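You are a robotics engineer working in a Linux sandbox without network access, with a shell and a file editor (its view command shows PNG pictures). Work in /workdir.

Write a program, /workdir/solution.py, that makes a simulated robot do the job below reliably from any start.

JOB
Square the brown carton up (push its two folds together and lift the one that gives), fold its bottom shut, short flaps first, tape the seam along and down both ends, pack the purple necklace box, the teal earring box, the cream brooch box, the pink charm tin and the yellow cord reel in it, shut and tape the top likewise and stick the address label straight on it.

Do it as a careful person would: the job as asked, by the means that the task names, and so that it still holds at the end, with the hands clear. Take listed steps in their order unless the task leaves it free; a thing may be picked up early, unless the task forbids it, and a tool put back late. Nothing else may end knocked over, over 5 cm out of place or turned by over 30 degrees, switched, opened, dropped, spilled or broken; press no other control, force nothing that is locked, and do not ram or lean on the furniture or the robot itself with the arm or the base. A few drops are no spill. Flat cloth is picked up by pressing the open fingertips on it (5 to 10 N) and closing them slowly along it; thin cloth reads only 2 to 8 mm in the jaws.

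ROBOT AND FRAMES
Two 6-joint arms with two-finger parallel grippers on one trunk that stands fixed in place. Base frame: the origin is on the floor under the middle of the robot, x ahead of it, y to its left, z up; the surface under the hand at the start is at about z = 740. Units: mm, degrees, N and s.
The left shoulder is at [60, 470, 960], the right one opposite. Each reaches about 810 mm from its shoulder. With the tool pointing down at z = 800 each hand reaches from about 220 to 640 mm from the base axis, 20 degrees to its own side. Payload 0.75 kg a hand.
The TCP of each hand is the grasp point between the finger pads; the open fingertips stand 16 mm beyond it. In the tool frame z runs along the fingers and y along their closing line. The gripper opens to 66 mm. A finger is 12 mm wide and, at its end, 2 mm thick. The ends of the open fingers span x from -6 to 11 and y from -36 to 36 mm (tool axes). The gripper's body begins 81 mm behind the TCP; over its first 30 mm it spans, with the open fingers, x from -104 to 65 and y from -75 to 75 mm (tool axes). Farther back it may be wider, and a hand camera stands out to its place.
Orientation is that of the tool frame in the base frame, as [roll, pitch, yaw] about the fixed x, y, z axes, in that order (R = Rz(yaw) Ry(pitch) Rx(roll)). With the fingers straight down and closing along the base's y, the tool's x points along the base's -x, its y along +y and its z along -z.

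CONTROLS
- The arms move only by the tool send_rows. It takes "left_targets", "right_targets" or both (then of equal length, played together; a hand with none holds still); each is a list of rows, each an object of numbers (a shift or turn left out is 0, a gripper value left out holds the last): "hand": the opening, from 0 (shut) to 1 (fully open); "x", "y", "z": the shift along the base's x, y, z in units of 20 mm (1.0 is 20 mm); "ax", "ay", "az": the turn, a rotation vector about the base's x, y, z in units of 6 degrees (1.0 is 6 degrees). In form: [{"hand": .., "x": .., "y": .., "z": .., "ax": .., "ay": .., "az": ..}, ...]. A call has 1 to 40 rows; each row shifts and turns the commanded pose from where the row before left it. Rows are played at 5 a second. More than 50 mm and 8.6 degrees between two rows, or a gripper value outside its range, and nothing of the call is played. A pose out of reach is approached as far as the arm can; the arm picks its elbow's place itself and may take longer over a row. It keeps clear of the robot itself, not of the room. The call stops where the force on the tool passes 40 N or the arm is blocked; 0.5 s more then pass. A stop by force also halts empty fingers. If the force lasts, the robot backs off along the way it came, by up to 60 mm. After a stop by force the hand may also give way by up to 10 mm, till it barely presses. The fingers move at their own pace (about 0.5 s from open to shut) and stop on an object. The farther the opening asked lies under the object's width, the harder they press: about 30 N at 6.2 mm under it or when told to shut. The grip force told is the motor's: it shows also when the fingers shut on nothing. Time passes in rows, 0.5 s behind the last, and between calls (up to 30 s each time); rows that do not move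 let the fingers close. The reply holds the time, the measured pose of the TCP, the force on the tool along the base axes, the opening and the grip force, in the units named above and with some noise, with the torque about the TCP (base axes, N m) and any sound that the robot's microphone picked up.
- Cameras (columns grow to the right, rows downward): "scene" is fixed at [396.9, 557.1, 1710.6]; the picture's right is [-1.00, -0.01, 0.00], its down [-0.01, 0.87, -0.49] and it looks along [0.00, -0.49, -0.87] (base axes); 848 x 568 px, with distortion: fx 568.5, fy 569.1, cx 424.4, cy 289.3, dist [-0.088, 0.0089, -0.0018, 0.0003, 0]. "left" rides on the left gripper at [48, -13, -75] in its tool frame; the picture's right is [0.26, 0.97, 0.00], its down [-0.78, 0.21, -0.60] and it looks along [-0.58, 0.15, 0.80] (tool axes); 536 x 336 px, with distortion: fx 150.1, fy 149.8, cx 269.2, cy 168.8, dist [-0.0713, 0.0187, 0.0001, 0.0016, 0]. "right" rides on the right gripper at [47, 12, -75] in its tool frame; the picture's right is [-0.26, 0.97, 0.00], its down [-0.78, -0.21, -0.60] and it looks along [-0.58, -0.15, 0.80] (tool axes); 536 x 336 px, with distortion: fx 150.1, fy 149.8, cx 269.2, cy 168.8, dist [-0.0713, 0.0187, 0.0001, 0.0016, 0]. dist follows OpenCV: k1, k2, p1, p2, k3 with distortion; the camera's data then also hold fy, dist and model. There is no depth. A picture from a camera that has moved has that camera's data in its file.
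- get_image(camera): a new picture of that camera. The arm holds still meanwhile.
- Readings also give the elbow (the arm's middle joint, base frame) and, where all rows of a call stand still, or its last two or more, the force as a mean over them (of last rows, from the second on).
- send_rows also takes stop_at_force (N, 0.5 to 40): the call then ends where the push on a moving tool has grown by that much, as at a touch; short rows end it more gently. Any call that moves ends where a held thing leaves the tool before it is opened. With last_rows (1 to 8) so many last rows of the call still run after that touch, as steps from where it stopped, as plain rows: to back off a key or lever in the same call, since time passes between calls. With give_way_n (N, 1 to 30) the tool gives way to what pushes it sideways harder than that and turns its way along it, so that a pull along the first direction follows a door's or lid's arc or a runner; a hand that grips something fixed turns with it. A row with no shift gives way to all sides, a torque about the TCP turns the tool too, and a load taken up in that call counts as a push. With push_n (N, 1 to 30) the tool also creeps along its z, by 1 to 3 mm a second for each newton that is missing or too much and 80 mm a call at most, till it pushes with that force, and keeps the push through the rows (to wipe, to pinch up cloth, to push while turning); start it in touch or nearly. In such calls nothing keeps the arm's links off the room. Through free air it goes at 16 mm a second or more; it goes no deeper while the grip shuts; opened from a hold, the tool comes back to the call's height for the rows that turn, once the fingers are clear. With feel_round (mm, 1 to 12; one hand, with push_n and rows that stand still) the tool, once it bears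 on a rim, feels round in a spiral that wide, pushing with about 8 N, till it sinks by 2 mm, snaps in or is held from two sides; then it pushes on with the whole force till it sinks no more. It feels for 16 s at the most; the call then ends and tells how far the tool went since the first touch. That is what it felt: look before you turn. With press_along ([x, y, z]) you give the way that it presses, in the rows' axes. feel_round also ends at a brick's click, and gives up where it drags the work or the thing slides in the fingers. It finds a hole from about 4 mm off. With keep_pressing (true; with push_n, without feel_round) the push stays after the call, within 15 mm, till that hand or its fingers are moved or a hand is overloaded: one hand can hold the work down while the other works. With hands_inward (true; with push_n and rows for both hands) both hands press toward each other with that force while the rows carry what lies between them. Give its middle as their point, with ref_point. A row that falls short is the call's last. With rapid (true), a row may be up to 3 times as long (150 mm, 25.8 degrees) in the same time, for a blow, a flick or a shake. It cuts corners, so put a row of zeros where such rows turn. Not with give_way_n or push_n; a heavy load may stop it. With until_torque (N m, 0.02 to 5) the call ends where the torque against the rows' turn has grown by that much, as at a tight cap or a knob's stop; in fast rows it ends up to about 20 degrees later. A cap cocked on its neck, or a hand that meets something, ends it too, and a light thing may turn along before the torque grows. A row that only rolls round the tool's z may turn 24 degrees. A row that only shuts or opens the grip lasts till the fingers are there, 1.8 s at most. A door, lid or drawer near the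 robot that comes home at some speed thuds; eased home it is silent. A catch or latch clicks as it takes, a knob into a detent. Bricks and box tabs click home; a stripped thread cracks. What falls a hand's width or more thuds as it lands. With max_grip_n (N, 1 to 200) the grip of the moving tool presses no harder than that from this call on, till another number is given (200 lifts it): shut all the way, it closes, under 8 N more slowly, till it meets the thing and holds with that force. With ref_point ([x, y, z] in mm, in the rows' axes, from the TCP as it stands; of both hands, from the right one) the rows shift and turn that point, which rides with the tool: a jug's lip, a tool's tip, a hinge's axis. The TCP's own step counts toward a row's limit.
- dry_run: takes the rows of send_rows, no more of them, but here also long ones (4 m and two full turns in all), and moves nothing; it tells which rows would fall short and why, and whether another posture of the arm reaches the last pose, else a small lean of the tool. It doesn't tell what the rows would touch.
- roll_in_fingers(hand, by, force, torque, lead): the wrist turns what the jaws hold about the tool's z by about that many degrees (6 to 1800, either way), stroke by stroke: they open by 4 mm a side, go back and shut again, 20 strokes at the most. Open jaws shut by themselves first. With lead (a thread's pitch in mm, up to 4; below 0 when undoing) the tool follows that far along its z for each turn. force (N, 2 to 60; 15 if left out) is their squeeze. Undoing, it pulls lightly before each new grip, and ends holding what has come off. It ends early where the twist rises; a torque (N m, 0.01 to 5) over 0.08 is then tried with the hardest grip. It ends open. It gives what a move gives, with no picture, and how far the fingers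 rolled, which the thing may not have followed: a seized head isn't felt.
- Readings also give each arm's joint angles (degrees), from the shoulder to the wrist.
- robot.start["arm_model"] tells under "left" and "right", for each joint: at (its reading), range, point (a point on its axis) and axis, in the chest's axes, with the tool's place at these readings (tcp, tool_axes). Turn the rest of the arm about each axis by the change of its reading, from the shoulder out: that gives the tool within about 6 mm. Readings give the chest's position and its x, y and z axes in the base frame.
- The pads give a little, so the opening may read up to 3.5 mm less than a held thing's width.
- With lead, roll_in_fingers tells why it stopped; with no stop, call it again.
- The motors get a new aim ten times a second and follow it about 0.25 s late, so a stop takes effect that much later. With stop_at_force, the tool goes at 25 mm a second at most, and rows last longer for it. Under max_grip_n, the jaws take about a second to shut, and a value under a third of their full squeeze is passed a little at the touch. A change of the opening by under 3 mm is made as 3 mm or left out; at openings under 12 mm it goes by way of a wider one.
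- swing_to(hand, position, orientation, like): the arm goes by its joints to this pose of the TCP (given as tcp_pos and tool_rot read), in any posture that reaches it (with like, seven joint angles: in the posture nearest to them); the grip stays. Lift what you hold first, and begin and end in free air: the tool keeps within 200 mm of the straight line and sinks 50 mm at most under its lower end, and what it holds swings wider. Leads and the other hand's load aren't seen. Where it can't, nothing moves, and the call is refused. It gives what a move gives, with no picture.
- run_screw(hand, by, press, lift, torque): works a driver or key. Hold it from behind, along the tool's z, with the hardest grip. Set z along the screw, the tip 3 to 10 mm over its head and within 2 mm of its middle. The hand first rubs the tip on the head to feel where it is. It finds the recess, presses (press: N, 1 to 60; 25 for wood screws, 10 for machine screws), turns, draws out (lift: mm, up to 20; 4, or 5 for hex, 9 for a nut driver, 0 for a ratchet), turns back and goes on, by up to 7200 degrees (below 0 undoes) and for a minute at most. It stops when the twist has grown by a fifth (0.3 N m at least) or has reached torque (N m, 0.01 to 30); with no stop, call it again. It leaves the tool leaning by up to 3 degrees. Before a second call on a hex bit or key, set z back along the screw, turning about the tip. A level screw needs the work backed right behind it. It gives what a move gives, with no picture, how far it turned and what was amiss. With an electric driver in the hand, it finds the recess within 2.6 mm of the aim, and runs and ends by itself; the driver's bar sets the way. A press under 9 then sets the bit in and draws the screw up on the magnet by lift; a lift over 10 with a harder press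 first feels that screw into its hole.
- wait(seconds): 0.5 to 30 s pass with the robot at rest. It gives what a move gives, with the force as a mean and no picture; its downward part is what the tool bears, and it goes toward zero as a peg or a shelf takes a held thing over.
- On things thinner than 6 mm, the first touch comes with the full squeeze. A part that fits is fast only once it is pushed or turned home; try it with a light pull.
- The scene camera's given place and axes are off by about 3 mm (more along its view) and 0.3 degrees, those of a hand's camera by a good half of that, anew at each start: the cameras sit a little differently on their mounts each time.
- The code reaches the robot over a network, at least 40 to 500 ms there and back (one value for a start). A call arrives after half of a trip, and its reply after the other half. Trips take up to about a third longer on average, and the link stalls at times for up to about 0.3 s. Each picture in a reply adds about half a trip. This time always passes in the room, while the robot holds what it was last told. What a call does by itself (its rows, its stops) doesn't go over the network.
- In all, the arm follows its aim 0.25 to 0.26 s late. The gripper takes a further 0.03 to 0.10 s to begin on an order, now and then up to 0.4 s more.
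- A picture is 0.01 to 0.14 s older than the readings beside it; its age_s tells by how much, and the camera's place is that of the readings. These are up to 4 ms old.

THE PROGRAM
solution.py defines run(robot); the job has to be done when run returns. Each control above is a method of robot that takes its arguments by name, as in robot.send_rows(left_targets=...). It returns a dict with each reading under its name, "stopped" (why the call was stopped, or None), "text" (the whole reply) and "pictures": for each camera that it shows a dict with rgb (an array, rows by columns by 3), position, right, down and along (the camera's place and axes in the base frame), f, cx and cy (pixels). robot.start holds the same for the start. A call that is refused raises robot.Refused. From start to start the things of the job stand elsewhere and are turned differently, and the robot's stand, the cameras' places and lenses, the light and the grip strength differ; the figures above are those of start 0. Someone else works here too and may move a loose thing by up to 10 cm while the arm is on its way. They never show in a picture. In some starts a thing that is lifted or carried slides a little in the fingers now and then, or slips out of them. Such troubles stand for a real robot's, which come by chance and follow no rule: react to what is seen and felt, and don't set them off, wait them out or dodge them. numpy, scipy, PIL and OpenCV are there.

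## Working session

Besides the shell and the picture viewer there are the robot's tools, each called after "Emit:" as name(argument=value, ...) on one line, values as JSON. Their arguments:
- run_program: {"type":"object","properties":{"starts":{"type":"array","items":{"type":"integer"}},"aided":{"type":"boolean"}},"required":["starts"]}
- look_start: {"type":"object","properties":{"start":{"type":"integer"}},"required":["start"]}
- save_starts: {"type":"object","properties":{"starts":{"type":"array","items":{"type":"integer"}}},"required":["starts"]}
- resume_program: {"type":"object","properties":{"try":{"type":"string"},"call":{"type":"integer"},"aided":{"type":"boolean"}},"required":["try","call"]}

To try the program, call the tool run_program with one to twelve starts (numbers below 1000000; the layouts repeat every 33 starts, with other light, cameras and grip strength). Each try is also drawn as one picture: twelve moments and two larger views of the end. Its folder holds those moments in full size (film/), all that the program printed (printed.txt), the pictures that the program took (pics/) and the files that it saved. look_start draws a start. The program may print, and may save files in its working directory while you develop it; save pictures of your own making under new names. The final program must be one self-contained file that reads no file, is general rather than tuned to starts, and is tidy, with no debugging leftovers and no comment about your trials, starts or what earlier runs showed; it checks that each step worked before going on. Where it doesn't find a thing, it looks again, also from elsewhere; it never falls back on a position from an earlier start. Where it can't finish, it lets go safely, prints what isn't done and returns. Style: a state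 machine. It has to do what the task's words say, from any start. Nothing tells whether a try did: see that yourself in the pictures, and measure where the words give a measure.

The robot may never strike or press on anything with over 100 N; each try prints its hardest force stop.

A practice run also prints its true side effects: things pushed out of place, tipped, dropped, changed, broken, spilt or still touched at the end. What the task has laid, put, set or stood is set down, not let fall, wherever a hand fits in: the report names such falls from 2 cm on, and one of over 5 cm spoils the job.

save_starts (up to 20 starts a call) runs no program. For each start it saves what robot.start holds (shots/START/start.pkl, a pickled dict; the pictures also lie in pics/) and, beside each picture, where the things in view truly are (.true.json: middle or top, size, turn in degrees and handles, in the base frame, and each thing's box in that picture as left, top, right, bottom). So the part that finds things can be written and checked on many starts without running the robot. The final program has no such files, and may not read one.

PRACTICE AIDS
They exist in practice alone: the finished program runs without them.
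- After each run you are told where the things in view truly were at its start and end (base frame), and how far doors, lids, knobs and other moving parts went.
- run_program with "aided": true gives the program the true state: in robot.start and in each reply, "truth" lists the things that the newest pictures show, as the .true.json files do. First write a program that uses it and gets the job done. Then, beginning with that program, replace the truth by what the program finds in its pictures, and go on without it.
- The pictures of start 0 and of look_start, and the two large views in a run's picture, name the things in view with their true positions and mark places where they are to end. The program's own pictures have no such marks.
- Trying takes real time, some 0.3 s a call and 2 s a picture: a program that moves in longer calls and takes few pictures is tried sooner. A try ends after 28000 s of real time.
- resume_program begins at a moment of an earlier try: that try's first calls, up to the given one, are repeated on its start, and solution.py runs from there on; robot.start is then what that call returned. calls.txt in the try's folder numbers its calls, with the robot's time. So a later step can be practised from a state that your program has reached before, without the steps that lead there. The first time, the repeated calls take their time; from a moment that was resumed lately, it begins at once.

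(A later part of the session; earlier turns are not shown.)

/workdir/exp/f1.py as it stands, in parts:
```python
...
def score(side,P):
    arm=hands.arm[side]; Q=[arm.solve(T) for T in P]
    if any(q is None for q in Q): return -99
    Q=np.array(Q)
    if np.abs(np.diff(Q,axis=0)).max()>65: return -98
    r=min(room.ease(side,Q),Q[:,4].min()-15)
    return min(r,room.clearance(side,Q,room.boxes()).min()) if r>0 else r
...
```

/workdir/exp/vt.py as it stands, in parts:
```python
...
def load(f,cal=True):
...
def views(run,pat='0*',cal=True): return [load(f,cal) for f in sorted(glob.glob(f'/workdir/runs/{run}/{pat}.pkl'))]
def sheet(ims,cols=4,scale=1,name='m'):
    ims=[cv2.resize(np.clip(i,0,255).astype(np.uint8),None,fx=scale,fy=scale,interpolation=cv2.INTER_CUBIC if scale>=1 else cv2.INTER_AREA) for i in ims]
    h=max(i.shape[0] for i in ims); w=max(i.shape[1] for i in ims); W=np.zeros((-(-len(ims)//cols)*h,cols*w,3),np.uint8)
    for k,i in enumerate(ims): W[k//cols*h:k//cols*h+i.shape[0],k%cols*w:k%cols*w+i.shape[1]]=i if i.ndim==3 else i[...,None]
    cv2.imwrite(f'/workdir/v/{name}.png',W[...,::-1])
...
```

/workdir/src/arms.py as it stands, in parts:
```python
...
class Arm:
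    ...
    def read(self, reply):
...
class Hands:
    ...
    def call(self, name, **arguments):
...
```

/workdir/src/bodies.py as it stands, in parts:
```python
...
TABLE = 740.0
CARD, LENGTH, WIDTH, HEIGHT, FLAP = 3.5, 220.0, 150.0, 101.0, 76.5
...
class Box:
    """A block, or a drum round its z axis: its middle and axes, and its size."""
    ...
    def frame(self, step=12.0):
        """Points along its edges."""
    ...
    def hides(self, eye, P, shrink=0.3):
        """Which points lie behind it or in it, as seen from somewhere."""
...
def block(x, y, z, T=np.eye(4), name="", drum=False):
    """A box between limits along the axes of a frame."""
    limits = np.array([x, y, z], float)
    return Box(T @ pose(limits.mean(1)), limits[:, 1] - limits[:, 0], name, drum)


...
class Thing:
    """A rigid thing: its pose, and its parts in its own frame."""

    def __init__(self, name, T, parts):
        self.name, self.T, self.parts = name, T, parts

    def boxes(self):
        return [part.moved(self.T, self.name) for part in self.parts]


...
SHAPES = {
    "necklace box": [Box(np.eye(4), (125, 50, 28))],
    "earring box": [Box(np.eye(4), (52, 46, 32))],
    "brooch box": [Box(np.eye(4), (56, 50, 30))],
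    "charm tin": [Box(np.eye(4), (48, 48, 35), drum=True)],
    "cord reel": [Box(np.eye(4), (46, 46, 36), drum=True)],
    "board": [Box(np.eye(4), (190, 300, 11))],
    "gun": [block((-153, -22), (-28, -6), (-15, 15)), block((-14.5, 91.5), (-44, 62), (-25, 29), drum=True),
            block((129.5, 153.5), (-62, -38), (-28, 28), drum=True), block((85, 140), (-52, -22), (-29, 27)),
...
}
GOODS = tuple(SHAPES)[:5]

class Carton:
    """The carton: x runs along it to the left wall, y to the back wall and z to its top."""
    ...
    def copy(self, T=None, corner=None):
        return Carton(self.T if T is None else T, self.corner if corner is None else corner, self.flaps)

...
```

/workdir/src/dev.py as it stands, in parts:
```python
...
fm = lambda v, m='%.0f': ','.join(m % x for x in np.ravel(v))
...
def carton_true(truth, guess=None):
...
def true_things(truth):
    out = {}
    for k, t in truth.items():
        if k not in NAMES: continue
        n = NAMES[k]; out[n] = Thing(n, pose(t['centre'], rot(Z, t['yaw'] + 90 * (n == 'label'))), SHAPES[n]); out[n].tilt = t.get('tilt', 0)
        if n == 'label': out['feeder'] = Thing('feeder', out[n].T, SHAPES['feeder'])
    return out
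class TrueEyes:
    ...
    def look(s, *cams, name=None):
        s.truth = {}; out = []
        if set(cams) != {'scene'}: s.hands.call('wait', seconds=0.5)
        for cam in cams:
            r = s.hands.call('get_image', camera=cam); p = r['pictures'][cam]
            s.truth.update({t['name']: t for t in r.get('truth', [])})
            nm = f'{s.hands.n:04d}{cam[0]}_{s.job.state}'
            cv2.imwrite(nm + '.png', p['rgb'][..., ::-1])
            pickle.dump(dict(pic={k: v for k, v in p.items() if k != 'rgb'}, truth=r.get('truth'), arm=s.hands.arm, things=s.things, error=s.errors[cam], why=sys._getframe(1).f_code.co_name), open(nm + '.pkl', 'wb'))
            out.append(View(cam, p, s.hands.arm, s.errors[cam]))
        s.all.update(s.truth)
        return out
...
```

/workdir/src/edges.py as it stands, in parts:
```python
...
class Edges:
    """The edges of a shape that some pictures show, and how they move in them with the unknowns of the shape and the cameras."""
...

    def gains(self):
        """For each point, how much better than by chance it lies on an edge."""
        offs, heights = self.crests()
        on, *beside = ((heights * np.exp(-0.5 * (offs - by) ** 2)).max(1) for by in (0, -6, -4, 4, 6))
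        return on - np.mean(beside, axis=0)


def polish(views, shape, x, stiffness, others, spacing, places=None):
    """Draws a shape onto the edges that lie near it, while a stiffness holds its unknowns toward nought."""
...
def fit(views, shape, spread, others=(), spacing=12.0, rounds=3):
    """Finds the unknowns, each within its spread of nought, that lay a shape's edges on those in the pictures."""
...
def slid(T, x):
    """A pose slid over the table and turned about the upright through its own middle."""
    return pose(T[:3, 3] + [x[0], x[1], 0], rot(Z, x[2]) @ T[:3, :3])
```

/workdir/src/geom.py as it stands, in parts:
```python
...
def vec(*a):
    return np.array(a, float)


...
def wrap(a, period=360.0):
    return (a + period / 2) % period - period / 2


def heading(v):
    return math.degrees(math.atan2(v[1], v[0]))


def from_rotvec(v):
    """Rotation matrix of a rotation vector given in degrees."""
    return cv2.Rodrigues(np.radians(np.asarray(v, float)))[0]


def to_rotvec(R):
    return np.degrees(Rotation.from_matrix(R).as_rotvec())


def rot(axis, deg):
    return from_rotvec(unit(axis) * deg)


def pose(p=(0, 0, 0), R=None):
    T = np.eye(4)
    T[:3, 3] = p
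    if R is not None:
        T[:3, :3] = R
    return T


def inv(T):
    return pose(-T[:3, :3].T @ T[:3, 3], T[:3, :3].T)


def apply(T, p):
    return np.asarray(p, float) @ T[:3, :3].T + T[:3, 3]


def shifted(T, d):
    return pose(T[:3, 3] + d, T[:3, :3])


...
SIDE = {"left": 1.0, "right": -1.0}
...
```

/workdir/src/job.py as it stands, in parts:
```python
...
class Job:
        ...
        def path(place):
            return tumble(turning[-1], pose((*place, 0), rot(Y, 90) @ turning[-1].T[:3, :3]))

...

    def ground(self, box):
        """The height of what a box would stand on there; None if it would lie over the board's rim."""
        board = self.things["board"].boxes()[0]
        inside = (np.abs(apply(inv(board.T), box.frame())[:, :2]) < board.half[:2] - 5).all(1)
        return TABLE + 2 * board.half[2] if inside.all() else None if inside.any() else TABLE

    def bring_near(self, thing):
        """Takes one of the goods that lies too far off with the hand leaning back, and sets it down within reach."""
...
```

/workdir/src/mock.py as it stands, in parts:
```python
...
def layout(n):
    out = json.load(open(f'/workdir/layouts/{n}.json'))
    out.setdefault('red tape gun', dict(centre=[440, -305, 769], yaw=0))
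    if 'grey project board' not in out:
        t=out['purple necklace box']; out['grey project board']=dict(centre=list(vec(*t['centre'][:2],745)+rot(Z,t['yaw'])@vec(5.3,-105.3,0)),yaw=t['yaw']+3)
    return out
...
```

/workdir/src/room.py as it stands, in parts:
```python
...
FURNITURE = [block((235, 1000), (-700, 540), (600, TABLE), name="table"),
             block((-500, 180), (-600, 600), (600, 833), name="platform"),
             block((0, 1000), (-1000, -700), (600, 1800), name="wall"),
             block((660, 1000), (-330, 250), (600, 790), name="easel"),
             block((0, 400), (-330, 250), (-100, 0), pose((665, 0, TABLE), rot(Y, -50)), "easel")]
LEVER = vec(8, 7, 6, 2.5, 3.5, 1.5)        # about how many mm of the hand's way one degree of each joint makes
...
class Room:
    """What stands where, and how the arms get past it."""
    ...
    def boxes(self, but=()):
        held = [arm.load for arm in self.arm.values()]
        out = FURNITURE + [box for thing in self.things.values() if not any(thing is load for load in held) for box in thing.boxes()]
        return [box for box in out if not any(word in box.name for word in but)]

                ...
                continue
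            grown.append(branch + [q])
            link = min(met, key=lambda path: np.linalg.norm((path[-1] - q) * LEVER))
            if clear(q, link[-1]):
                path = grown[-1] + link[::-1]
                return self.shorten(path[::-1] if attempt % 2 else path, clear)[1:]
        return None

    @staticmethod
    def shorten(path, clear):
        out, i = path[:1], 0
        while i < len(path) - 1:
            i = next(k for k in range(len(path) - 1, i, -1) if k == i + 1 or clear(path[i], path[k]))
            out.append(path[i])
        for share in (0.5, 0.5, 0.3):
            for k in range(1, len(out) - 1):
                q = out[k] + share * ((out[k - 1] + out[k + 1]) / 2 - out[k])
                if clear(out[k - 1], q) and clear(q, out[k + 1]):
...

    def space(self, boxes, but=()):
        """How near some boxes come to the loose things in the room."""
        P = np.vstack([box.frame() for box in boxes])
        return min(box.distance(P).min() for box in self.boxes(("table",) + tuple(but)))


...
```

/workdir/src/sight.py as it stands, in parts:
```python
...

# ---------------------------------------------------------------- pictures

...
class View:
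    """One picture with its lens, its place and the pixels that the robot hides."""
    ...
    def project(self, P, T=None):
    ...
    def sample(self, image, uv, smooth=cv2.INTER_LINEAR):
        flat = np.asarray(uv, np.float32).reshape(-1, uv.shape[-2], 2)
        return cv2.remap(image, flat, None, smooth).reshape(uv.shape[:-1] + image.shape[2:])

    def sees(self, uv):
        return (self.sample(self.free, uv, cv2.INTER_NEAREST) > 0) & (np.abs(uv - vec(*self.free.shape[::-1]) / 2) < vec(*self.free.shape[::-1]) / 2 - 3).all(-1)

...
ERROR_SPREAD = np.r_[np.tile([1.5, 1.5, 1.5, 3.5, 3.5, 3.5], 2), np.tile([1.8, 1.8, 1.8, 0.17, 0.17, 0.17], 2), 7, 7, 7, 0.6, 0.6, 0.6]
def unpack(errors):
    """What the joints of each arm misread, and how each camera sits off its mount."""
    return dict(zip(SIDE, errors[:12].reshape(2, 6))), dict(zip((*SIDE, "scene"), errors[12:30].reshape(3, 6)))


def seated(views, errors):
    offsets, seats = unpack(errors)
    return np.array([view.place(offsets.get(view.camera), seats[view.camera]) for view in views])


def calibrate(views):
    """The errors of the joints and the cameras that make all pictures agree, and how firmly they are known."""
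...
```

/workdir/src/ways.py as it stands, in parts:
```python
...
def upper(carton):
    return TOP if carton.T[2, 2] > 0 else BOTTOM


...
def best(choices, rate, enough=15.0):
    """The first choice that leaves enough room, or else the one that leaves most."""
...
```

View /workdir/v/m.png

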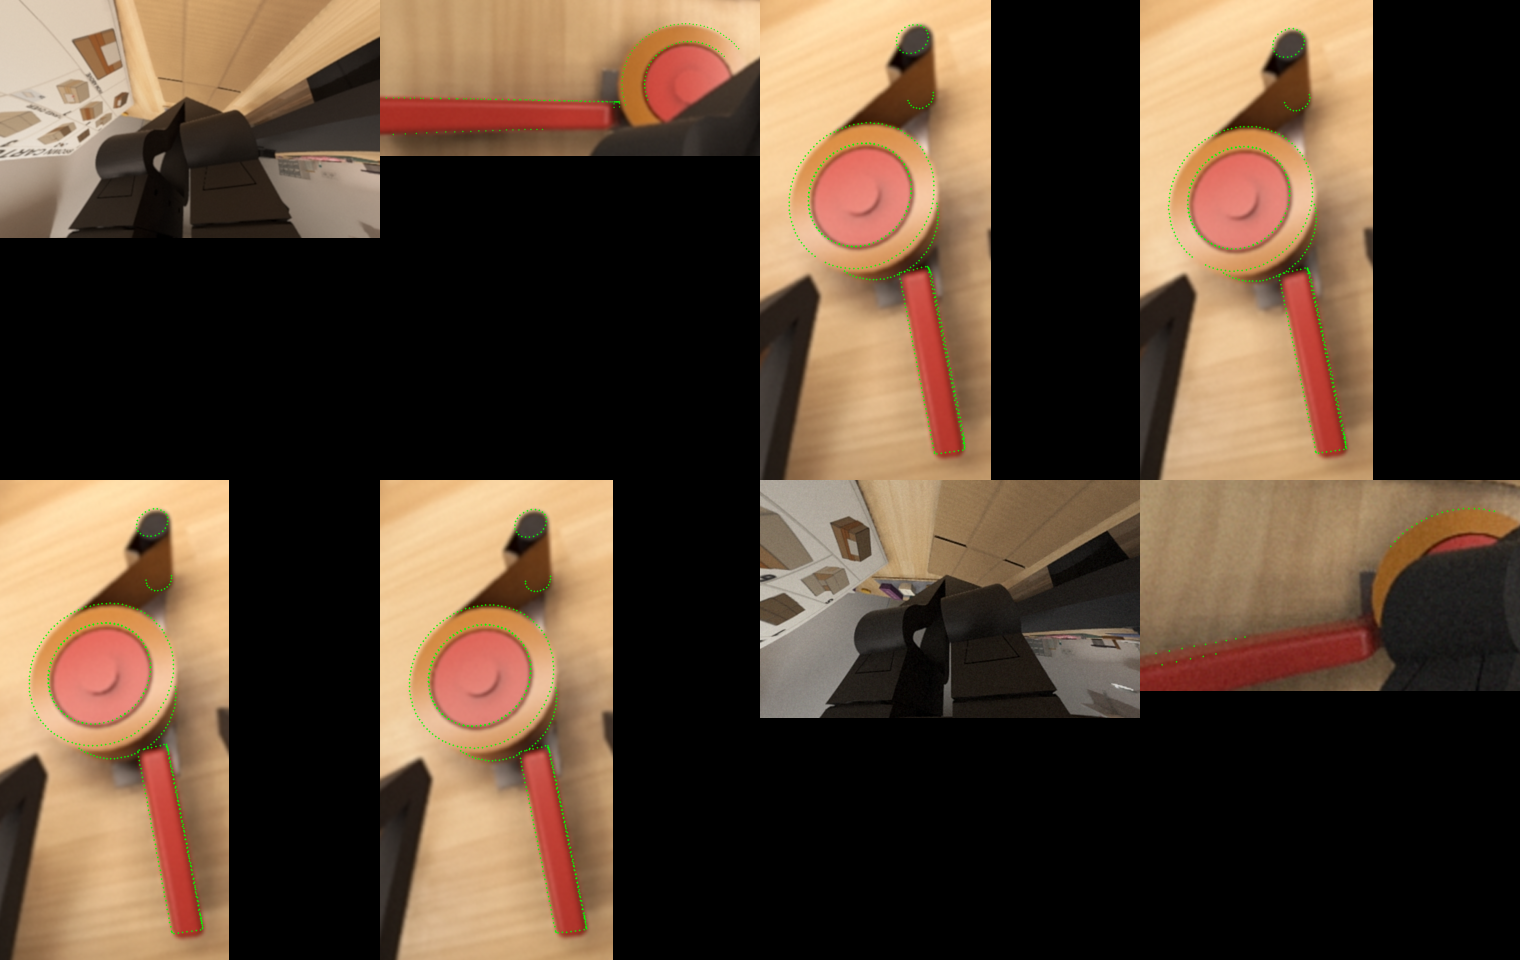

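```bash
cd /workdir/exp; cat > i8.py <<'E'
from vt import *
import warnings; warnings.simplefilter('ignore')
G=np.stack(np.meshgrid(np.arange(250,700,12.),np.arange(-660,520,12.),[740.]),-1).reshape(-1,3)
M=np.array([[1/3,1,0],[1/3,-1,1],[1/3,0,-1]])
def tint(V,P):
    L=[]
    for v in V:
        uv=v.project(G); c=v.sample(v.log,uv[None])[0][v.sees(uv[None])[0]]
        if len(c)<100: continue
        tab=np.median(c[c.mean(1)>np.median(c.mean(1))],0); uv=v.project(P)[None]
        L.append(np.where(v.sees(uv)[0][:,None],v.sample(v.log,uv)[0]-tab,np.nan))
    return np.nanmedian(np.nanmedian(L,0),0)@M
def grid(x,y,z): return np.stack(np.meshgrid(np.linspace(*x,5),np.linspace(*y,5),[z]),-1).reshape(-1,3)
PT={'necklace':('necklace box',grid((-55,55),(-18,18),14)),'teal':('earring box',grid((-20,20),(-17,17),16)),'cream':('brooch box',grid((-22,22),(-19,19),15)),'tin':('charm tin',grid((-12,12),(-12,12),17)),'reel':('cord reel',grid((-13,13),(-13,13),18)),
 'felt':('board',grid((-80,80),(-65,-55),5.5)),'hub':('gun',grid((15,58),(-12,30),24)),'roll':('gun',grid((33,40),(52,57),24)),'handle':('gun',grid((-145,-30),(-22,-12),14)),'label':('label',grid((-20,50),(-32,32),0)),'feeder':('label',grid((64,76),(-45,45),0))}
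R={k:[] for k in list(PT)+['card']}
for run in ('091_start0','091_start13','091_start7','091_start1','091_start2','091_start3'):
    V=views(run,'*survey'); truth=json.load(open(f'/workdir/runs/{run}/layout.json')); th=true_things(truth)
    for k,(n,P) in PT.items(): R[k].append(tint(V,apply(th[n].T,P)))
    R['card'].append(tint(V,carton_true(truth).T[:3,3]+grid((-70,70),(-100,100),4)))
for k,v in R.items(): print(k,fm(np.mean(v,0),'%.2f'),' sd ',fm(np.std(v,0),'%.2f'))
V=views('091_start0','*survey')+views('091_start13','*survey')
ims=[views('091_start0','0014s*')[0].rgb[:, :500],views('091_start13','0014s*')[0].rgb]; sheet(ims,2,1)
E
python3 i8.py
```

```text
necklace -0.41,0.20,-0.49  sd  0.03,0.01,0.01
teal -0.34,-0.69,-0.23  sd  0.03,0.02,0.01
cream 0.25,-0.12,-0.17  sd  0.02,0.01,0.02
tin 0.26,-0.11,-0.21  sd  0.02,0.01,0.01
reel -0.86,-0.10,-0.24  sd  0.04,0.02,0.02
felt -0.27,-0.09,-0.24  sd  0.04,0.03,0.02
hub -0.53,0.70,-0.14  sd  0.03,0.01,0.02
roll -0.38,0.23,0.35  sd  0.02,0.01,0.03
handle -0.61,0.70,-0.13  sd  0.07,0.03,0.02
label 0.21,-0.13,-0.22  sd  0.02,0.01,0.00
feeder -0.78,-0.16,-0.27  sd  0.04,0.01,0.02
card -0.24,0.06,0.06  sd  0.03,0.01,0.02
```

View /workdir/v/m.png

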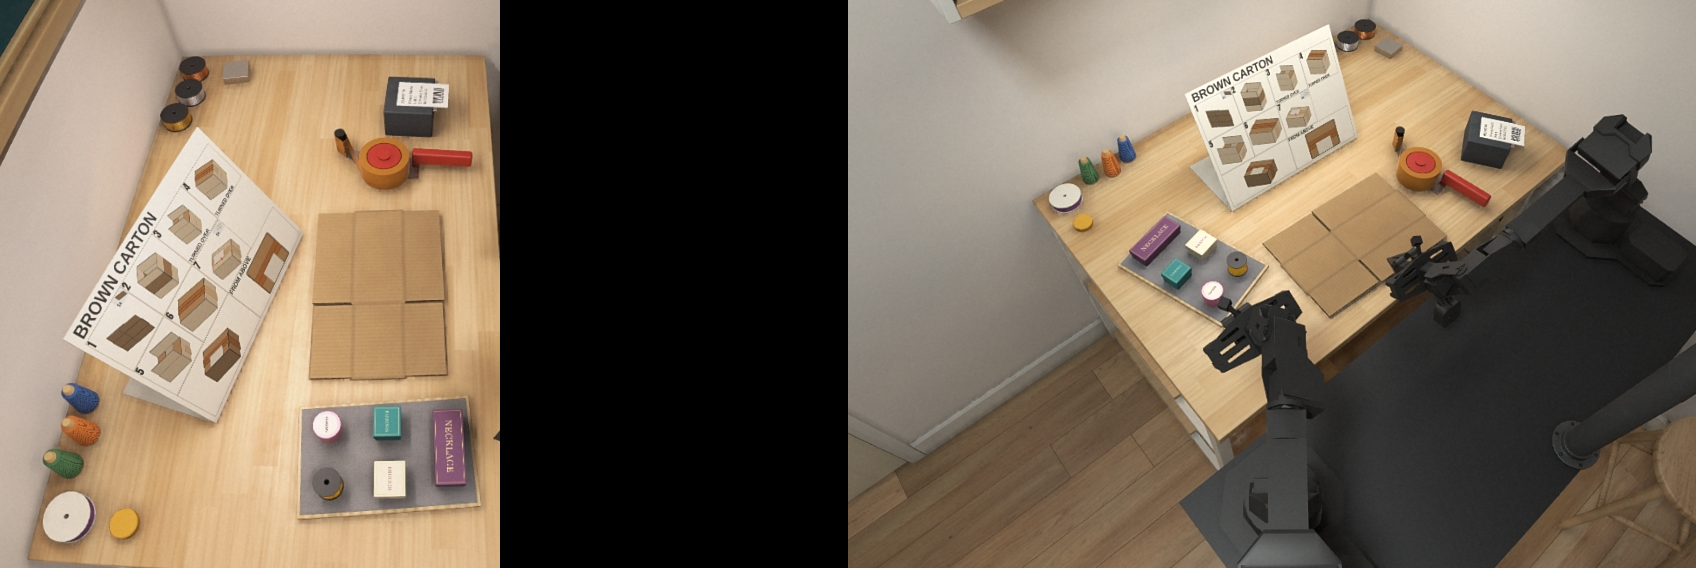

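```bash
cd /workdir/exp; cat > i9.py <<'E'
from vt import *
def corners(p): 
    x,y,yaw,w,h,s=p; T=pose((x,y,740),rot(Z,yaw)@rot(Y,-s)); return apply(T,[[0,-w/2,0],[0,w/2,0],[h,-w/2,0],[h,w/2,0]])
for run,uv in (('091_start0',[(303,234),(216,422),(198,128),(66,338)]),('091_start13',[(1357-848,140),(1233-848,208),(1329-848,27),(1186-848,93)])):
    V=views(run,'*survey'); v=views(run,'0014s*')[0]
    p=least_squares(lambda p:(v.project(corners(p))-uv).ravel(),[700,0,0,450,320,65]).x; print(fm(p))
    def shape(x):
        a,b,yaw,w,h,s=p+x; return [block((0,h),(-w/2,w/2),(-3,0),pose((a,b,740),rot(Z,yaw)@rot(Y,-s)))]
    f=fit(V,shape,(15,15,3,15,15,5),(),20); print(fm(p+f.x,'%.1f'),f.share)
E
python3 i9.py
```

```text
707,83,-15,416,303,61
707.6,82.9,-15.3,420.5,305.3,61.3 0.2843885744127994
673,-104,-4,407,299,59
677.0,-105.3,-1.6,418.9,295.9,61.7 0.2654865359399543
```

```bash
cd /workdir/src; python3 - <<'E'
s=open('bodies.py').read()
a=s.index('    "gun": [block('); b=s.index('GOODS = tuple')
s=s[:a]+'''    "gun": [block((-152, -23), (-27.5, -6.5), (-14, 14)), block((-17, 90), (-44.5, 62.5), (-24, 24), drum=True),
            block((129.8, 153.2), (-62.2, -38.8), (-27, 26), drum=True), block((-1.5, 74.5), (-29, 47), (24, 24.6), drum=True),
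            block((85, 140), (-52, -22), (-29, 25)), block((-30, 90), (-45, 20), (-29, -25))],
    "feeder": [block((-33, 85), (-60, 60), (-75, -1))],
    "label": [Box(np.eye(4), (114, 76, 0.2))],
    "easel": [block((0, 297), (-210, 210), (-4, 0), pose(R=rot(Y, -62))), block((20, 200), (-205, 205), (0, 30))],
}
'''+s[b:]
s=s.replace('''    def boxes(self):
        return [part.moved(self.T, self.name) for part in self.parts]
''','''    def boxes(self, T=None):
        return [part.moved(self.T if T is None else T, self.name) for part in self.parts]
''').replace('''    def __init__(self, name, T, parts):
        self.name, self.T, self.parts = name, T, parts
''','''    def __init__(self, name, T, parts=None):
        self.name, self.T, self.parts = name, T, parts or SHAPES[name]
''')
s=s.replace('''    @staticmethod
    def span(wall):''','''    def settled(self):
        """The same carton, resting on the table."""
        low = min(box.T[2, 3] - np.abs(box.T[2, :3]) @ box.half for box in self.boxes())
        return self.copy(shifted(self.T, Z * (TABLE - low)))

    @staticmethod
    def span(wall):''')
open('bodies.py','w').write(s)
s=open('room.py').read()
a=s.index(''',
             block((660, 1000), (-330, 250)'''); b=s.index('LEVER =')
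s=s[:a]+',\n             block((800, 1000), (-700, 540), (600, 850), name="odds and ends")]\n'+s[b:]
s=s.replace('''    def space(self, boxes, but=()):''','''    def ground(self, box):
        """The height of what a box would stand on there; None if it would lie over the board's rim."""
        board = self.things["board"].boxes()[0]
        inside = (np.abs(apply(inv(board.T), box.frame())[:, :2]) < board.half[:2] - 5).all(1)
        return TABLE + 2 * board.half[2] if inside.all() else None if inside.any() else TABLE

    def space(self, boxes, but=()):''')
open('room.py','w').write(s)
E
cat > eyes.py <<'E'
from edges import *

# ---------------------------------------------------------------- finding things

# A tint is how the logarithm of a colour differs from the table's: in brightness, in red less green, and in green less blue.
TINTING = np.array([[1 / 3, 1, 0], [1 / 3, -1, 1], [1 / 3, 0, -1]])
RED, WHITE, BROWN, DARK = (-0.55, 0.7, -0.14), (0.23, -0.12, -0.19), (-0.24, 0.06, 0.06), (-0.78, -0.13, -0.25)
TOPS = ((-0.41, 0.2, -0.49), (-0.34, -0.69, -0.23), WHITE, WHITE, DARK)
MARKS = {name: [(SHAPES[name][0], tint)] for name, tint in zip(GOODS, TOPS)}
MARKS.update(carton=[(Box(np.eye(4), (LENGTH + WIDTH, HEIGHT + 2 * FLAP, 8)), BROWN)],
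             gun=[(SHAPES["gun"][0], RED), (SHAPES["gun"][3], RED)],
             label=[(SHAPES["label"][0], WHITE), (block((60, 82), (-55, 55), (-1, 0)), DARK)],
             board=[(SHAPES["board"][0], (-0.27, -0.09, -0.24))])
OUTLINES = dict(SHAPES, gun=SHAPES["gun"][:4], board=[Box(np.eye(4), (180, 290, 11))], easel=SHAPES["easel"][:1])
HEIGHTS = dict(carton=6.0, gun=29.0, label=75.0, board=5.5)       # of the middles of things above the table
CELL = 4.0
EVERYWHERE = vec(180, -700), vec(780, 560)


def likeness(views, P, tint):
    """How like a tint the pictures show some points to be, from 0 to 1, and how well they show them."""
    total, weights = np.zeros(P.shape[:-1]), np.full(P.shape[:-1], 0.01)
    for view in views:
        uv, way = view.project(P), view.T[:3, 3] - P
        off = ((view.sample(view.log, uv) - view.table) @ TINTING - tint) / (vec(0.13, 0.05, 0.05) + 0.25 * np.abs(tint))
        far = np.linalg.norm(way, axis=-1)
        weight = view.sees(uv) * np.minimum(view.f[0] / far, 0.7) * (np.maximum(way[..., 2], 0) / far) ** 2
        total, weights = total + weight * np.exp(-0.5 * (off * off).sum(-1)), weights + weight
    return total / weights, weights


def stencil(box, turn):
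    """Weights that add up a map inside the footprint of a turned box, less what lies just round it."""
    size = math.ceil((np.linalg.norm(box.T[:2, 3]) + np.linalg.norm(box.half[:2]) + 14) / CELL)
    steps = np.arange(-size, size + 1) * CELL
    P = np.dstack([*np.meshgrid(steps, steps), np.zeros((len(steps),) * 2)]) @ rot(Z, turn) + Z * box.T[2, 3]
    distance = box.distance(P)
    inside, ring = distance < 0, (distance > 2) & (distance < 14)
    return inside / inside.sum() - 0.7 * ring / ring.sum()


def spot(views, name, height, area, taken):
    """The few poses at which the colours of a thing are best seen in an area, each with its score."""
    xs, ys = (np.arange(a, b, CELL) for a, b in zip(*area))
    P = np.dstack([*np.meshgrid(xs, ys), np.zeros((len(ys), len(xs)))])
    marks = MARKS[name]
    turns = range(0, 360 if len(marks) > 1 else 1 if marks[0][0].drum else 180, 10)
    scores = 0
    for box, tint in marks:
        like = likeness(views, P + Z * (height + box.T[2, 3] + box.half[2]), tint)[0]
        for other in taken:
            like[other.distance(P + Z * other.T[2, 3]) < 0] = 0
        scores = scores + np.array([cv2.filter2D(like, -1, stencil(box, turn), borderType=cv2.BORDER_CONSTANT) for turn in turns]) / len(marks)
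    out = []
    for _ in range(3):
        k, row, column = np.unravel_index(scores.argmax(), scores.shape)
        if scores.max() > max([0.12] + [0.5 * score for _, score in out]):
            out.append((pose(P[row, column] + Z * height, rot(Z, turns[k])), scores.max()))
        scores[:, np.linalg.norm(P - P[row, column], axis=-1) < 35] = 0
    return out


def flat_carton(T):
    """The flat carton on a footprint; the end toward the robot is to be its bottom."""
    along = T[:3, 0] * np.sign(T[1, 0])
    return Carton(pose(T[:3, 3], np.column_stack([along, Z, np.cross(along, Z)])))


def outline(name, T):
    return flat_carton(T).boxes() if name == "carton" else [part.moved(T) for part in OUTLINES[name]]


class Eyes:
    """Takes the pictures, and keeps the room's things where the pictures show them."""

    def __init__(self, hands):
        self.hands, self.arm, self.room, self.things = hands, hands.arm, hands.room, hands.room.things
        self.seats = unpack(0 * ERROR_SPREAD)[1]
        self.tables = {}

    def look(self, *cameras):
        if set(cameras) & set(SIDE):
            self.hands.call("wait", seconds=0.5)
        return [self.toned(self.take(camera)) for camera in cameras]

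    def take(self, camera):
        return View(camera, self.hands.call("get_image", camera=camera)["pictures"][camera], self.arm, self.seats[camera])

    def toned(self, view):
        """Notes in a picture what colour the table has in it."""
        P = np.stack(np.meshgrid(np.arange(250, 800, 12.0), np.arange(-660, 520, 12.0), TABLE), -1).reshape(-1, 3)
        for box in self.room.boxes(("table", "unknown")):
            P = P[~box.hides(view.T[:3, 3], P + Z)]
        uv = view.project(P)
        colours = view.sample(view.log, uv)[view.sees(uv)]
        if len(colours) > 150:
            self.tables[view.camera] = np.median(colours[colours.mean(1) >= np.median(colours.mean(1))], 0)
        view.table = self.tables.get(view.camera, np.log(vec(210, 170, 120)))
        return view

    def others(self, *names):
        return self.room.boxes(("table", "platform", "odds") + names)

    def find(self, name, views, area=EVERYWHERE):
        """Looks for a thing in an area by its colours, and lays its edges on those in the pictures. Tells whether it is there."""
        others = self.others(name, "feeder" if name == "label" else name)
        height = TABLE + (HEIGHTS[name] if name in HEIGHTS else SHAPES[name][0].half[2] + 2 * HEIGHTS["board"])
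        top, found = 0.025, None
        for T, colour in spot(views, name, height, area, [box for box in others if name in GOODS and box.name != "board"]):
            if name in GOODS and self.room.ground(SHAPES[name][0].moved(T)) == TABLE:
                T[2, 3] = TABLE + SHAPES[name][0].half[2]
            seen = fit(views, lambda x: outline(name, slid(T, x)), (12, 12, 10), others, 10 if name in GOODS else 14)
            self.note(name, T[:2, 3], colour, seen.share)
            if colour * seen.share > top:
                top, found = colour * seen.share, slid(T, seen.x)
        if found is not None:
            self.put(name, found)
        return found is not None

    def put(self, name, T):
        if name == "carton":
            self.things[name] = flat_carton(T)
            return
        for part in (name, "feeder")[:1 + (name == "label")]:
            self.things.setdefault(part, Thing(part, T)).T = T

    def survey(self, views):
        """Learns the robot's errors and the places of the things from many pictures. Gives the things that it does not find."""
        offsets, self.seats = unpack(calibrate(views)[0])
        for side, arm in self.arm.items():
            arm.offsets, arm.stand = offsets[side], np.eye(4)
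        views = [self.toned(view) for view in views]
        starts = [pose((700, y, TABLE), rot(Z, turn)) for y in (-120, 0, 120) for turn in (-15, 0, 15)]
        seen, T = max(((fit(views, lambda x: outline("easel", slid(T, x)), (60, 70, 10), (), 30, 4), T) for T in starts), key=lambda pair: pair[0].score)
        self.note("easel", slid(T, seen.x)[:2, 3], heading(slid(T, seen.x)[:3, 0]), seen.share)
        self.put("easel", slid(T, seen.x))
        missing = [name for name in ("gun", "label", "carton", "board") if not self.find(name, views)]
        missing = missing or [name for name in GOODS if not self.find(name, views)]
        if not missing:
            self.level(views)
        return missing

    def level(self, views):
        """Finds how high the robot truly stands, and how it leans, from the heights of the things on the table."""
        names = GOODS + ("gun", "label", "carton")
        poses = [self.things[name].T for name in names]
        poses[-1] = pose(poses[-1][:3, 3], rot(Z, heading(poses[-1][:3, 0])))

        def stand(x):
            return pose((400, 0, TABLE + x[0]), from_rotvec((x[1], x[2], 0))) @ pose((-400, 0, -TABLE))

        def moved(x):
            return [slid(T, by) for T, by in zip(poses, x[3:].reshape(-1, 3))]

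        x = np.zeros(3 + 3 * len(names))
        for _ in range(2):
            x = polish(views, lambda x: [box for name, T in zip(names, moved(x)) for box in outline(name, T)], x,
                       np.diag(np.r_[0.1, 10, 10, np.full(3 * len(names), 0.05)]), self.things["feeder"].boxes(), 12,
                       lambda x: [stand(x) @ view.T for view in views])
        self.note("stand", x[:3])
        for name, T in zip(names, moved(x)):
            self.put(name, T)
        for arm in self.arm.values():
            arm.stand = stand(x)

    def note(self, *a):
        pass
E
python3 - <<'E'
s=open('sight.py').read()
s=s.replace("flat = np.asarray(uv, np.float32).reshape(-1, uv.shape[-2], 2)\n        return cv2.remap(image, flat, None, smooth).reshape(uv.shape[:-1] + image.shape[2:])",
"if not uv.size:\n            return np.zeros(uv.shape[:-1] + image.shape[2:])\n        flat = np.asarray(uv, np.float32).reshape(-1, uv.shape[-2], 2)\n        return cv2.remap(image, flat, None, smooth).reshape(uv.shape[:-1] + image.shape[2:])")
open('sight.py','w').write(s)
E
cd ../exp; cat > j1.py <<'E'
from vt import *
import eyes; from eyes import *
class H:
    def __init__(s,arm): s.arm=arm; s.room=Room(arm)
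for run in sys.argv[1:]:
    run='091_start'+run; V=views(run,'*survey',cal=False); e,S=pickle.load(open(f'/workdir/runs/{run}/cal1.pkl','rb'))
    for v,T in zip(V,seated(V,e)): v.T=T
    eyes.calibrate=lambda V:(e,S)
    E=Eyes(H(V[0].d['arm'])); log=[]; E.note=lambda *a: log.append(' '.join('%.2f'%x if isinstance(x,float) else fm(x,'%.1f' if a[0]=='stand' else '%.0f') if isinstance(x,np.ndarray) else x[:5] for x in a))
    t0=time.time(); m=E.survey(V); print(run,m,'%.0fs'%(time.time()-t0),' | '.join(log))
    truth=json.load(open(f'/workdir/runs/{run}/layout.json')); th=true_things(truth); th['carton']=carton_true(truth); G=pickle.load(open(f'/workdir/runs/{run}/ref.pkl','rb'))[2]
    W=E.arm['left'].stand@G
    print('   err',' '.join(f'{n[:4]}:{fm((W@t.T)[:3,3]-E.things[n].T[:3,3])},{wrap(heading((W@t.T)[:3,0])-heading(E.things[n].T[:3,0]),180 if n in GOODS+("board",) else 360)*(n[-3:] not in ("tin","eel")):.0f}' for n,t in th.items() if n in E.things and n!='feeder'))
E
python3 j1.py 0 13 7 1 2 3
```

```text
091_start0 [] 10s easel 711,85 -14.94 0.25 | gun 456,-284 0.45 0.42 | gun 280,-320 0.25 0.21 | label 408,-452 0.72 0.52 | label 440,-472 0.51 0.27 | label 436,-428 0.47 0.18 | carto 496,16 0.53 0.18 | carto 496,60 0.47 0.10 | carto 496,-20 0.46 0.08 | board 460,336 0.38 0.17 | board 500,336 0.35 0.12 | board 536,340 0.33 0.10 | neckl 356,328 0.66 0.23 | neckl 356,364 0.43 0.13 | neckl 356,292 0.40 0.11 | earri 460,288 0.68 0.27 | brooc 452,380 0.83 0.29 | brooc 752,-164 0.46 0.05 | charm 560,296 0.58 0.21 | charm 756,-164 0.48 0.03 | charm 756,252 0.46 0.06 | cord  556,388 0.42 0.31 | cord  444,332 0.29 0.04 | cord  404,380 0.29 0.03 | stand 1.0,0.2,-0.4
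   err neck:2,1,0,0 earr:2,2,1,1 broo:2,1,1,0 char:-0,1,1,-0 cord:2,2,1,-0 labe:5,-1,1,1 boar:3,2,0,0 gun:4,-0,1,1 cart:2,-0,2,-0
091_start13 [] 10s easel 673,-108 -2.03 0.30 | gun 424,-344 0.51 0.39 | gun 260,-408 0.30 0.18 | label 388,-564 0.64 0.40 | label 424,-564 0.44 0.29 | label 392,-528 0.42 0.12 | carto 420,-68 0.53 0.17 | carto 420,-32 0.46 0.07 | carto 420,-104 0.44 0.07 | board 608,268 0.33 0.17 | board 572,256 0.30 0.08 | board 536,248 0.26 0.09 | neckl 704,304 0.70 0.20 | neckl 712,268 0.47 0.12 | neckl 696,340 0.44 0.12 | earri 596,316 0.71 0.22 | brooc 628,228 0.72 0.20 | brooc 752,-340 0.48 0.07 | brooc 668,-88 0.39 0.05 | charm 756,-336 0.52 0.07 | charm 504,288 0.46 0.17 | charm 664,-276 0.40 0.05 | cord  532,200 0.48 0.32 | cord  476,-592 0.43 0.00 | cord  200,-464 0.39 0.06 | stand 3.1,0.5,-0.0
   err neck:-1,-1,-0,0 earr:-1,-1,0,1 broo:-0,-0,-0,-0 char:-1,-0,-0,-0 cord:-0,-0,0,-0 labe:-3,-2,-0,-1 boar:8,2,-1,1 gun:-2,-1,0,-1 cart:-0,-1,1,-0
091_start7 [] 10s easel 694,-104 13.32 0.24 | gun 416,-316 0.51 0.38 | gun 244,-348 0.29 0.17 | label 368,-468 0.59 0.48 | label 396,-492 0.40 0.22 | label 400,-452 0.40 0.12 | carto 460,-56 0.59 0.18 | carto 456,-20 0.51 0.07 | carto 468,-92 0.48 0.08 | board 516,332 0.37 0.16 | board 488,356 0.33 0.12 | board 460,380 0.31 0.12 | neckl 596,268 0.70 0.30 | neckl 620,296 0.44 0.17 | neckl 572,240 0.43 0.17 | earri 548,368 0.73 0.29 | brooc 492,296 0.74 0.32 | brooc 648,72 0.40 0.03 | brooc 684,-80 0.38 0.02 | charm 476,432 0.43 0.14 | charm 652,68 0.41 0.03 | charm 732,-264 0.36 0.06 | cord  416,356 0.59 0.33 | cord  196,-444 0.35 0.02 | cord  200,-584 0.34 0.03 | stand 1.8,0.1,-0.4
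   err neck:-2,-1,2,-0 earr:-2,-1,2,-1 broo:-1,-0,2,-0 char:-2,-2,1,0 cord:-1,-1,2,0 labe:0,0,1,0 boar:1,-1,1,0 gun:-0,0,1,-0 cart:-2,0,2,-0
091_start1 [] 10s easel 711,-135 10.50 0.15 | gun 500,-312 0.61 0.33 | gun 328,-344 0.31 0.14 | label 360,-464 0.73 0.42 | label 380,-496 0.50 0.19 | label 396,-456 0.47 0.08 | carto 440,-44 0.62 0.20 | carto 448,-80 0.51 0.09 | carto 432,-8 0.51 0.08 | board 592,344 0.36 0.26 | board 580,308 0.34 0.16 | board 564,276 0.30 0.15 | neckl 636,440 0.74 0.19 | neckl 604,456 0.48 0.12 | neckl 668,424 0.45 0.10 | earri 552,368 0.74 0.20 | brooc 636,332 0.78 0.16 | charm 512,276 0.59 0.17 | charm 740,-304 0.42 0.06 | charm 680,36 0.41 0.07 | cord  600,240 0.54 0.36 | cord  592,352 0.29 0.12 | cord  196,-484 0.28 0.05 | stand -3.6,-0.1,0.1
   err neck:1,0,-0,-0 earr:1,-0,0,0 broo:0,-0,-0,-0 char:-1,-0,-0,-0 labe:-1,-0,1,1 boar:-2,-1,-1,0 cord:-0,-0,0,-0 gun:-1,-1,1,-1 cart:-1,-1,1,-0
091_start2 [] 10s easel 716,-50 -19.19 0.21 | gun 460,-292 0.47 0.30 | gun 288,-328 0.26 0.19 | gun 464,-252 0.25 0.18 | label 340,-500 0.61 0.27 | label 372,-516 0.41 0.18 | label 368,-476 0.38 0.09 | carto 468,-12 0.64 0.20 | carto 468,24 0.56 0.10 | carto 468,-48 0.54 0.09 | board 376,352 0.28 0.25 | board 376,316 0.25 0.17 | board 380,280 0.24 0.14 | neckl 368,456 0.66 0.30 | neckl 404,460 0.41 0.18 | neckl 332,456 0.41 0.21 | earri 328,352 0.71 0.29 | brooc 424,364 0.70 0.36 | brooc 716,-32 0.48 0.04 | brooc 752,-312 0.47 0.08 | charm 756,-304 0.51 0.08 | charm 708,-68 0.46 0.13 | charm 656,-220 0.44 0.06 | cord  432,264 0.49 0.44 | cord  372,364 0.32 0.07 | cord  404,412 0.30 0.05 | stand -1.8,0.3,-0.1
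   err neck:-0,1,0,-0 earr:0,0,0,1 broo:1,1,0,-0 char:-387,338,11,0 cord:1,2,0,0 labe:4,-0,0,1 boar:0,1,-0,-0 gun:2,2,0,0 cart:0,1,0,-0
091_start3 [] 11s easel 699,-66 3.36 0.30 | gun 480,-240 0.44 0.34 | gun 300,-244 0.24 0.15 | label 372,-420 0.67 0.36 | label 408,-416 0.43 0.12 | label 380,-456 0.43 0.17 | carto 444,-8 0.61 0.16 | carto 456,-44 0.49 0.05 | carto 432,28 0.47 0.06 | board 512,372 0.28 0.16 | board 552,388 0.25 0.10 | board 584,404 0.23 0.08 | neckl 416,332 0.65 0.24 | neckl 432,300 0.41 0.14 | neckl 404,368 0.41 0.14 | earri 528,328 0.64 0.23 | brooc 492,412 0.73 0.22 | brooc 684,112 0.42 0.02 | brooc 692,-48 0.41 0.04 | charm 620,368 0.45 0.16 | charm 688,112 0.42 0.04 | charm 696,-48 0.38 0.02 | cord  192,536 0.52 0.07 | cord  584,452 0.50 0.24 | cord  192,416 0.46 0.10 | stand 2.6,0.2,-0.4
   err neck:0,0,1,-0 earr:0,0,1,-1 broo:1,1,1,0 char:-3,-4,-0,-0 cord:1,0,0,-0 labe:1,0,1,-0 boar:7,4,0,-0 gun:0,0,1,-0 cart:0,-0,1,0
```

```bash
cd /workdir/src; python3 - <<'E'
s=open('eyes.py').read()
s=s.replace("""        scores[:, np.linalg.norm(P - P[row, column], axis=-1) < 35] = 0""","""        scores[:, np.linalg.norm(P - P[row, column], axis=-1) < marks[0][0].half[0] + 15] = 0""")
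s=s.replace("""        missing = missing or [name for name in GOODS if not self.find(name, views)]
""","""        missing = missing or [name for name in GOODS if not (self.find(name, views, self.around("board", 0)) or self.find(name, views))]
""")
s=s.replace("""    def find(self, name""","""    def around(self, name, margin):
        P = np.vstack([box.frame(100) for box in self.things[name].boxes()])[:, :2]
        return P.min(0) - margin, P.max(0) + margin

    def find(self, name""")
s=s.replace("""class Eyes:""",'''def stance(carton, x):
    """The carton slid over the table, and then perhaps with its corners and its upper flaps bent."""
    out = carton.copy(slid(carton.T, x), carton.corner + sum(x[3:4]))
    for wall, by in zip(WALLS, x[4:]):
        out.flaps[upper(carton), wall] += by
    return out.settled()


def read_flaps(views, carton, others):
    """The standing carton with each of its upper flaps at the angle that the pictures bear out best."""
    end = upper(carton)
    for wall in LONG + SHORT:
        k, expected = 4 + list(carton.flaps).index((end, wall)), carton.flaps[end, wall]
        rest = carton.boxes()
        flap, scores = rest.pop(k), {}
        for angle in range(-85, 106, 5):
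            box = Box(carton.flap(end, wall, angle) @ pose(Z * FLAP / 2), 2 * flap.half)
            gains = Edges(views, lambda _: [box], np.zeros(0), rest + others, 12).gains(1.5)
            scores[angle] = (gains - 0.1).sum() - 0.04 * min(abs(angle - expected), 40)
        carton.flaps[end, wall] = max(scores, key=scores.get)
    return carton


class Eyes:''')
s=s.replace("""    def note(self""",'''    def carton(self, views, guesses, reach=0):
        """The one of some guesses at the carton that fits the pictures best, slid by up to reach; and how well it fits."""
        others = self.others("carton")
        starts = [guess.copy(shifted(guess.T, (x, y, 0))) for guess in guesses
                  for x, y in itertools.product(range(-reach, reach + 1, 40), repeat=2) if math.hypot(x, y) <= reach + 10]
        seen, carton = max(((fit(views, lambda x: stance(start, x).boxes(), (25, 25, 12), others, 18), start) for start in starts),
                           key=lambda pair: pair[0].score)
        carton = stance(carton, seen.x)
        stands = abs(carton.T[2, 2]) > 0.7
        if stands:
            carton = read_flaps(views, carton, others)
        seen = fit(views, lambda x: stance(carton, x).boxes(), (5, 5, 2, 10) + (6,) * 4 * stands, others, 12, 1 - stands)
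        return stance(carton, seen.x), seen.share

    def note(self''')
open('eyes.py','w').write(s)
s=open('edges.py').read()
s=s.replace('''    def gains(self):''','''    def gains(self, loose=1.0):''').replace("np.exp(-0.5 * (offs - by) ** 2)).max(1) for by","np.exp(-0.5 * ((offs - by) / loose) ** 2)).max(1) for by")
open('edges.py','w').write(s)
E
cd ../exp; cat > j2.py <<'E'
from vt import *
import eyes; from eyes import *
class H:
    def __init__(s,arm): s.arm=arm; s.room=Room(arm)
def triples(run,why='carton',pat='*'):
    for f in sorted(glob.glob(f'/workdir/runs/{run}/0???s_{pat}.pkl')):
        n=int(os.path.basename(f)[:4]); fs=[f]+glob.glob(f'/workdir/runs/{run}/{n+1:04d}[lr]_*.pkl')+glob.glob(f'/workdir/runs/{run}/{n+2:04d}r_*.pkl')
        if len(fs)>1 and pickle.load(open(f,'rb'))['why']==why: yield [load(g) for g in fs]
def eyes_for(V):
    h=H(V[0].d['arm']); h.room.things.update(V[0].d['things'])
    for n,t in h.room.things.items():
        if n in SHAPES: t.parts=SHAPES[n]
    for a in h.arm.values():
        if a.load: a.load=h.room.things[a.load.name]
    return Eyes(h)
def cmp(c,t):
    e=upper(t); return f'{fm(c.T[:3,3]-t.T[:3,3]):9} {to_rotvec(c.T[:3,:3]@t.T[:3,:3].T)[2]:4.1f} th {c.corner-t.corner:3.0f} fl {fm([c.flaps[e,w]-t.flaps[e,w] for w in WALLS]):14}'
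if __name__=='__main__':
  for run in sys.argv[1:]:
    for V in triples('091_start'+run):
        E=eyes_for(V); g=E.things['carton']; tr={}
        for v in V: tr.update(v.truth)
        t=carton_true(tr,g); t0=time.time(); c,share=E.carton(V,[g])
        print(V[0].name[:14].ljust(14),cmp(c,t),'%.2f'%share,'%.1fs'%(time.time()-t0),fm([t.flaps[upper(t),w] for w in WALLS]))
E
python3 j2.py 0
```

```text
Traceback (most recent call last):
  File "/workdir/exp/j2.py", line 23, in <module>
    t=carton_true(tr,g); t0=time.time(); c,share=E.carton(V,[g])
                                                 ~~~~~~~~^^^^^^^
  File "/workdir/src/eyes.py", line 204, in carton
    seen = fit(views, lambda x: stance(carton, x).boxes(), (5, 5, 2, 10) + (6,) * 4 * stands, others, 12, 1 - stands)
                                                                           ~~~~~~~~~^~~~~~~~
TypeError: can't multiply sequence by non-int of type 'numpy.bool'
```

```bash
cd /workdir/src; sed -i 's/stands = abs(carton.T\[2, 2\]) > 0.7/stands = bool(abs(carton.T[2, 2]) > 0.7)/' eyes.py; cd ../exp; python3 j2.py 0
```

```text
0046s_check    -2,1,1    -0.3 th   1 fl 0,0,0,0        0.19 0.3s 0,0,0,-0
0052s_make_roo -0,-1,-0   0.1 th   0 fl 0,0,0,0        0.20 0.2s 0,0,0,-0
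0061s_check    -0,2,1    -0.6 th   1 fl 0,0,0,0        0.20 0.3s 0,0,0,-0
0067s_square   -1,-1,-0  -0.1 th  -0 fl 0,0,0,0        0.24 0.2s 0,0,0,-0
0091s_check    1,0,1      0.2 th   1 fl 0,0,-0,-0      0.21 0.3s 0,0,0,0
0097s_make_roo 1,4,-0    -0.1 th   0 fl 0,0,-0,0       0.19 0.2s 0,0,0,-0
0106s_check    -0,1,0    -0.4 th   0 fl 0,0,0,0        0.21 0.3s 0,0,0,0
0112s_square   -1,-1,-0  -0.1 th  -0 fl 0,0,-0,0       0.24 0.2s 0,0,0,-0
0143s_check    -2,0,-0   -0.0 th  -0 fl 0,0,-0,-0      0.21 0.3s 0,0,0,0
0149s_stand_up 2,-0,0    -0.1 th   0 fl 0,0,0,0        0.17 0.3s 0,0,0,0
0161s_check    -1,1,1    -0.1 th  -0 fl 2,1,-0,-1      0.21 1.1s 0,-0,0,-0
0168s_fold_sho -1,0,1     0.1 th   0 fl -45,1,-1,-0    0.20 1.0s 0,-0,0,-0
0195s_check    -1,0,1     0.1 th   0 fl 1,0,0,-0       0.24 1.1s 0,97,-0,97
0201s_turn     -1,1,1     0.0 th  -0 fl -0,-0,-0,-1    0.25 0.9s 0,97,-0,97
0213s_check    -0,0,1     0.1 th  -0 fl -1,-0,1,-2     0.29 1.0s 0,96,-0,96
0219s_fold_lon -1,1,1     0.2 th   0 fl -0,0,1,-1      0.23 0.8s 0,96,-0,96
0242s_check    -1,-1,1    0.1 th  -0 fl 0,1,1,-1       0.35 1.0s 51,96,51,96
0273s_hold_fla -1,-2,0    0.4 th  -0 fl -2,-2,-2,-1    0.27 0.7s 90,96,90,96
0357s_check    -1,-1,1    0.1 th  -0 fl -22,-3,-11,-7  0.28 1.1s 90,96,90,96
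0363s_flip     -1,0,1     0.3 th  -1 fl -22,-12,-86,-2 0.23 0.8s 90,96,90,96
0376s_check    0,-5,0    -0.7 th   2 fl 1,0,-1,0       0.18 0.3s 0,0,1,0
0383s_stand_up -2,-1,0   -0.5 th   0 fl 0,2,0,0        0.17 0.3s 90,95,90,96
0394s_check    0,1,0      0.0 th  -0 fl -1,-0,0,-1     0.26 1.1s -1,0,1,0
0401s_spread   -1,0,0    -0.1 th   0 fl -0,0,0,-1      0.28 0.8s -1,0,1,0
0414s_check    -1,0,0     0.1 th   0 fl 1,-1,0,0       0.33 1.1s -68,0,-67,0
0441s_check    -1,0,0     0.1 th   0 fl 1,-1,0,0       0.35 1.1s -68,0,-67,0
0465s_check    -1,0,0     0.1 th   0 fl 1,-1,0,0       0.34 1.1s -68,0,-67,0
0490s_check    -1,0,0     0.2 th   0 fl 1,-1,0,0       0.35 1.1s -68,0,-67,0
0516s_check    -1,-0,0    0.1 th   0 fl 1,-1,0,0       0.34 1.1s -68,0,-67,0
0543s_check    -1,0,0     0.1 th   0 fl 0,-1,0,0       0.35 1.1s -68,0,-67,0
0549s_fold_sho -0,-0,-0   0.1 th  -0 fl -2,-0,0,0      0.26 1.0s -68,0,-67,0
0576s_check    -1,0,-0    0.0 th   0 fl 0,-2,0,-1      0.43 1.1s -67,95,-67,95
0582s_fold_lon -1,-0,0   -0.0 th   0 fl -0,-1,1,1      0.40 0.9s -67,95,-67,95
0604s_check    -1,0,0     0.1 th   0 fl -1,-1,-0,0     0.39 1.1s 39,95,42,95
0612s_line_up  -1,-1,0    0.1 th  -0 fl -3,-0,-2,-3    0.28 0.8s 39,95,42,95
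0623s_check    -1,-0,0    0.1 th   0 fl -4,-1,-1,1     0.37 0.9s 39,95,44,95
0654s_hold_fla -1,0,0     0.1 th   0 fl -0,-5,-3,-0    0.32 0.7s 90,95,90,95
0730s_check    -1,-1,0    0.0 th   0 fl -24,-12,-21,-11 0.31 1.0s 90,95,90,95
0826s_check    -1,-1,0    0.0 th   0 fl -20,-0,-11,-5  0.32 1.0s 90,95,90,95
```

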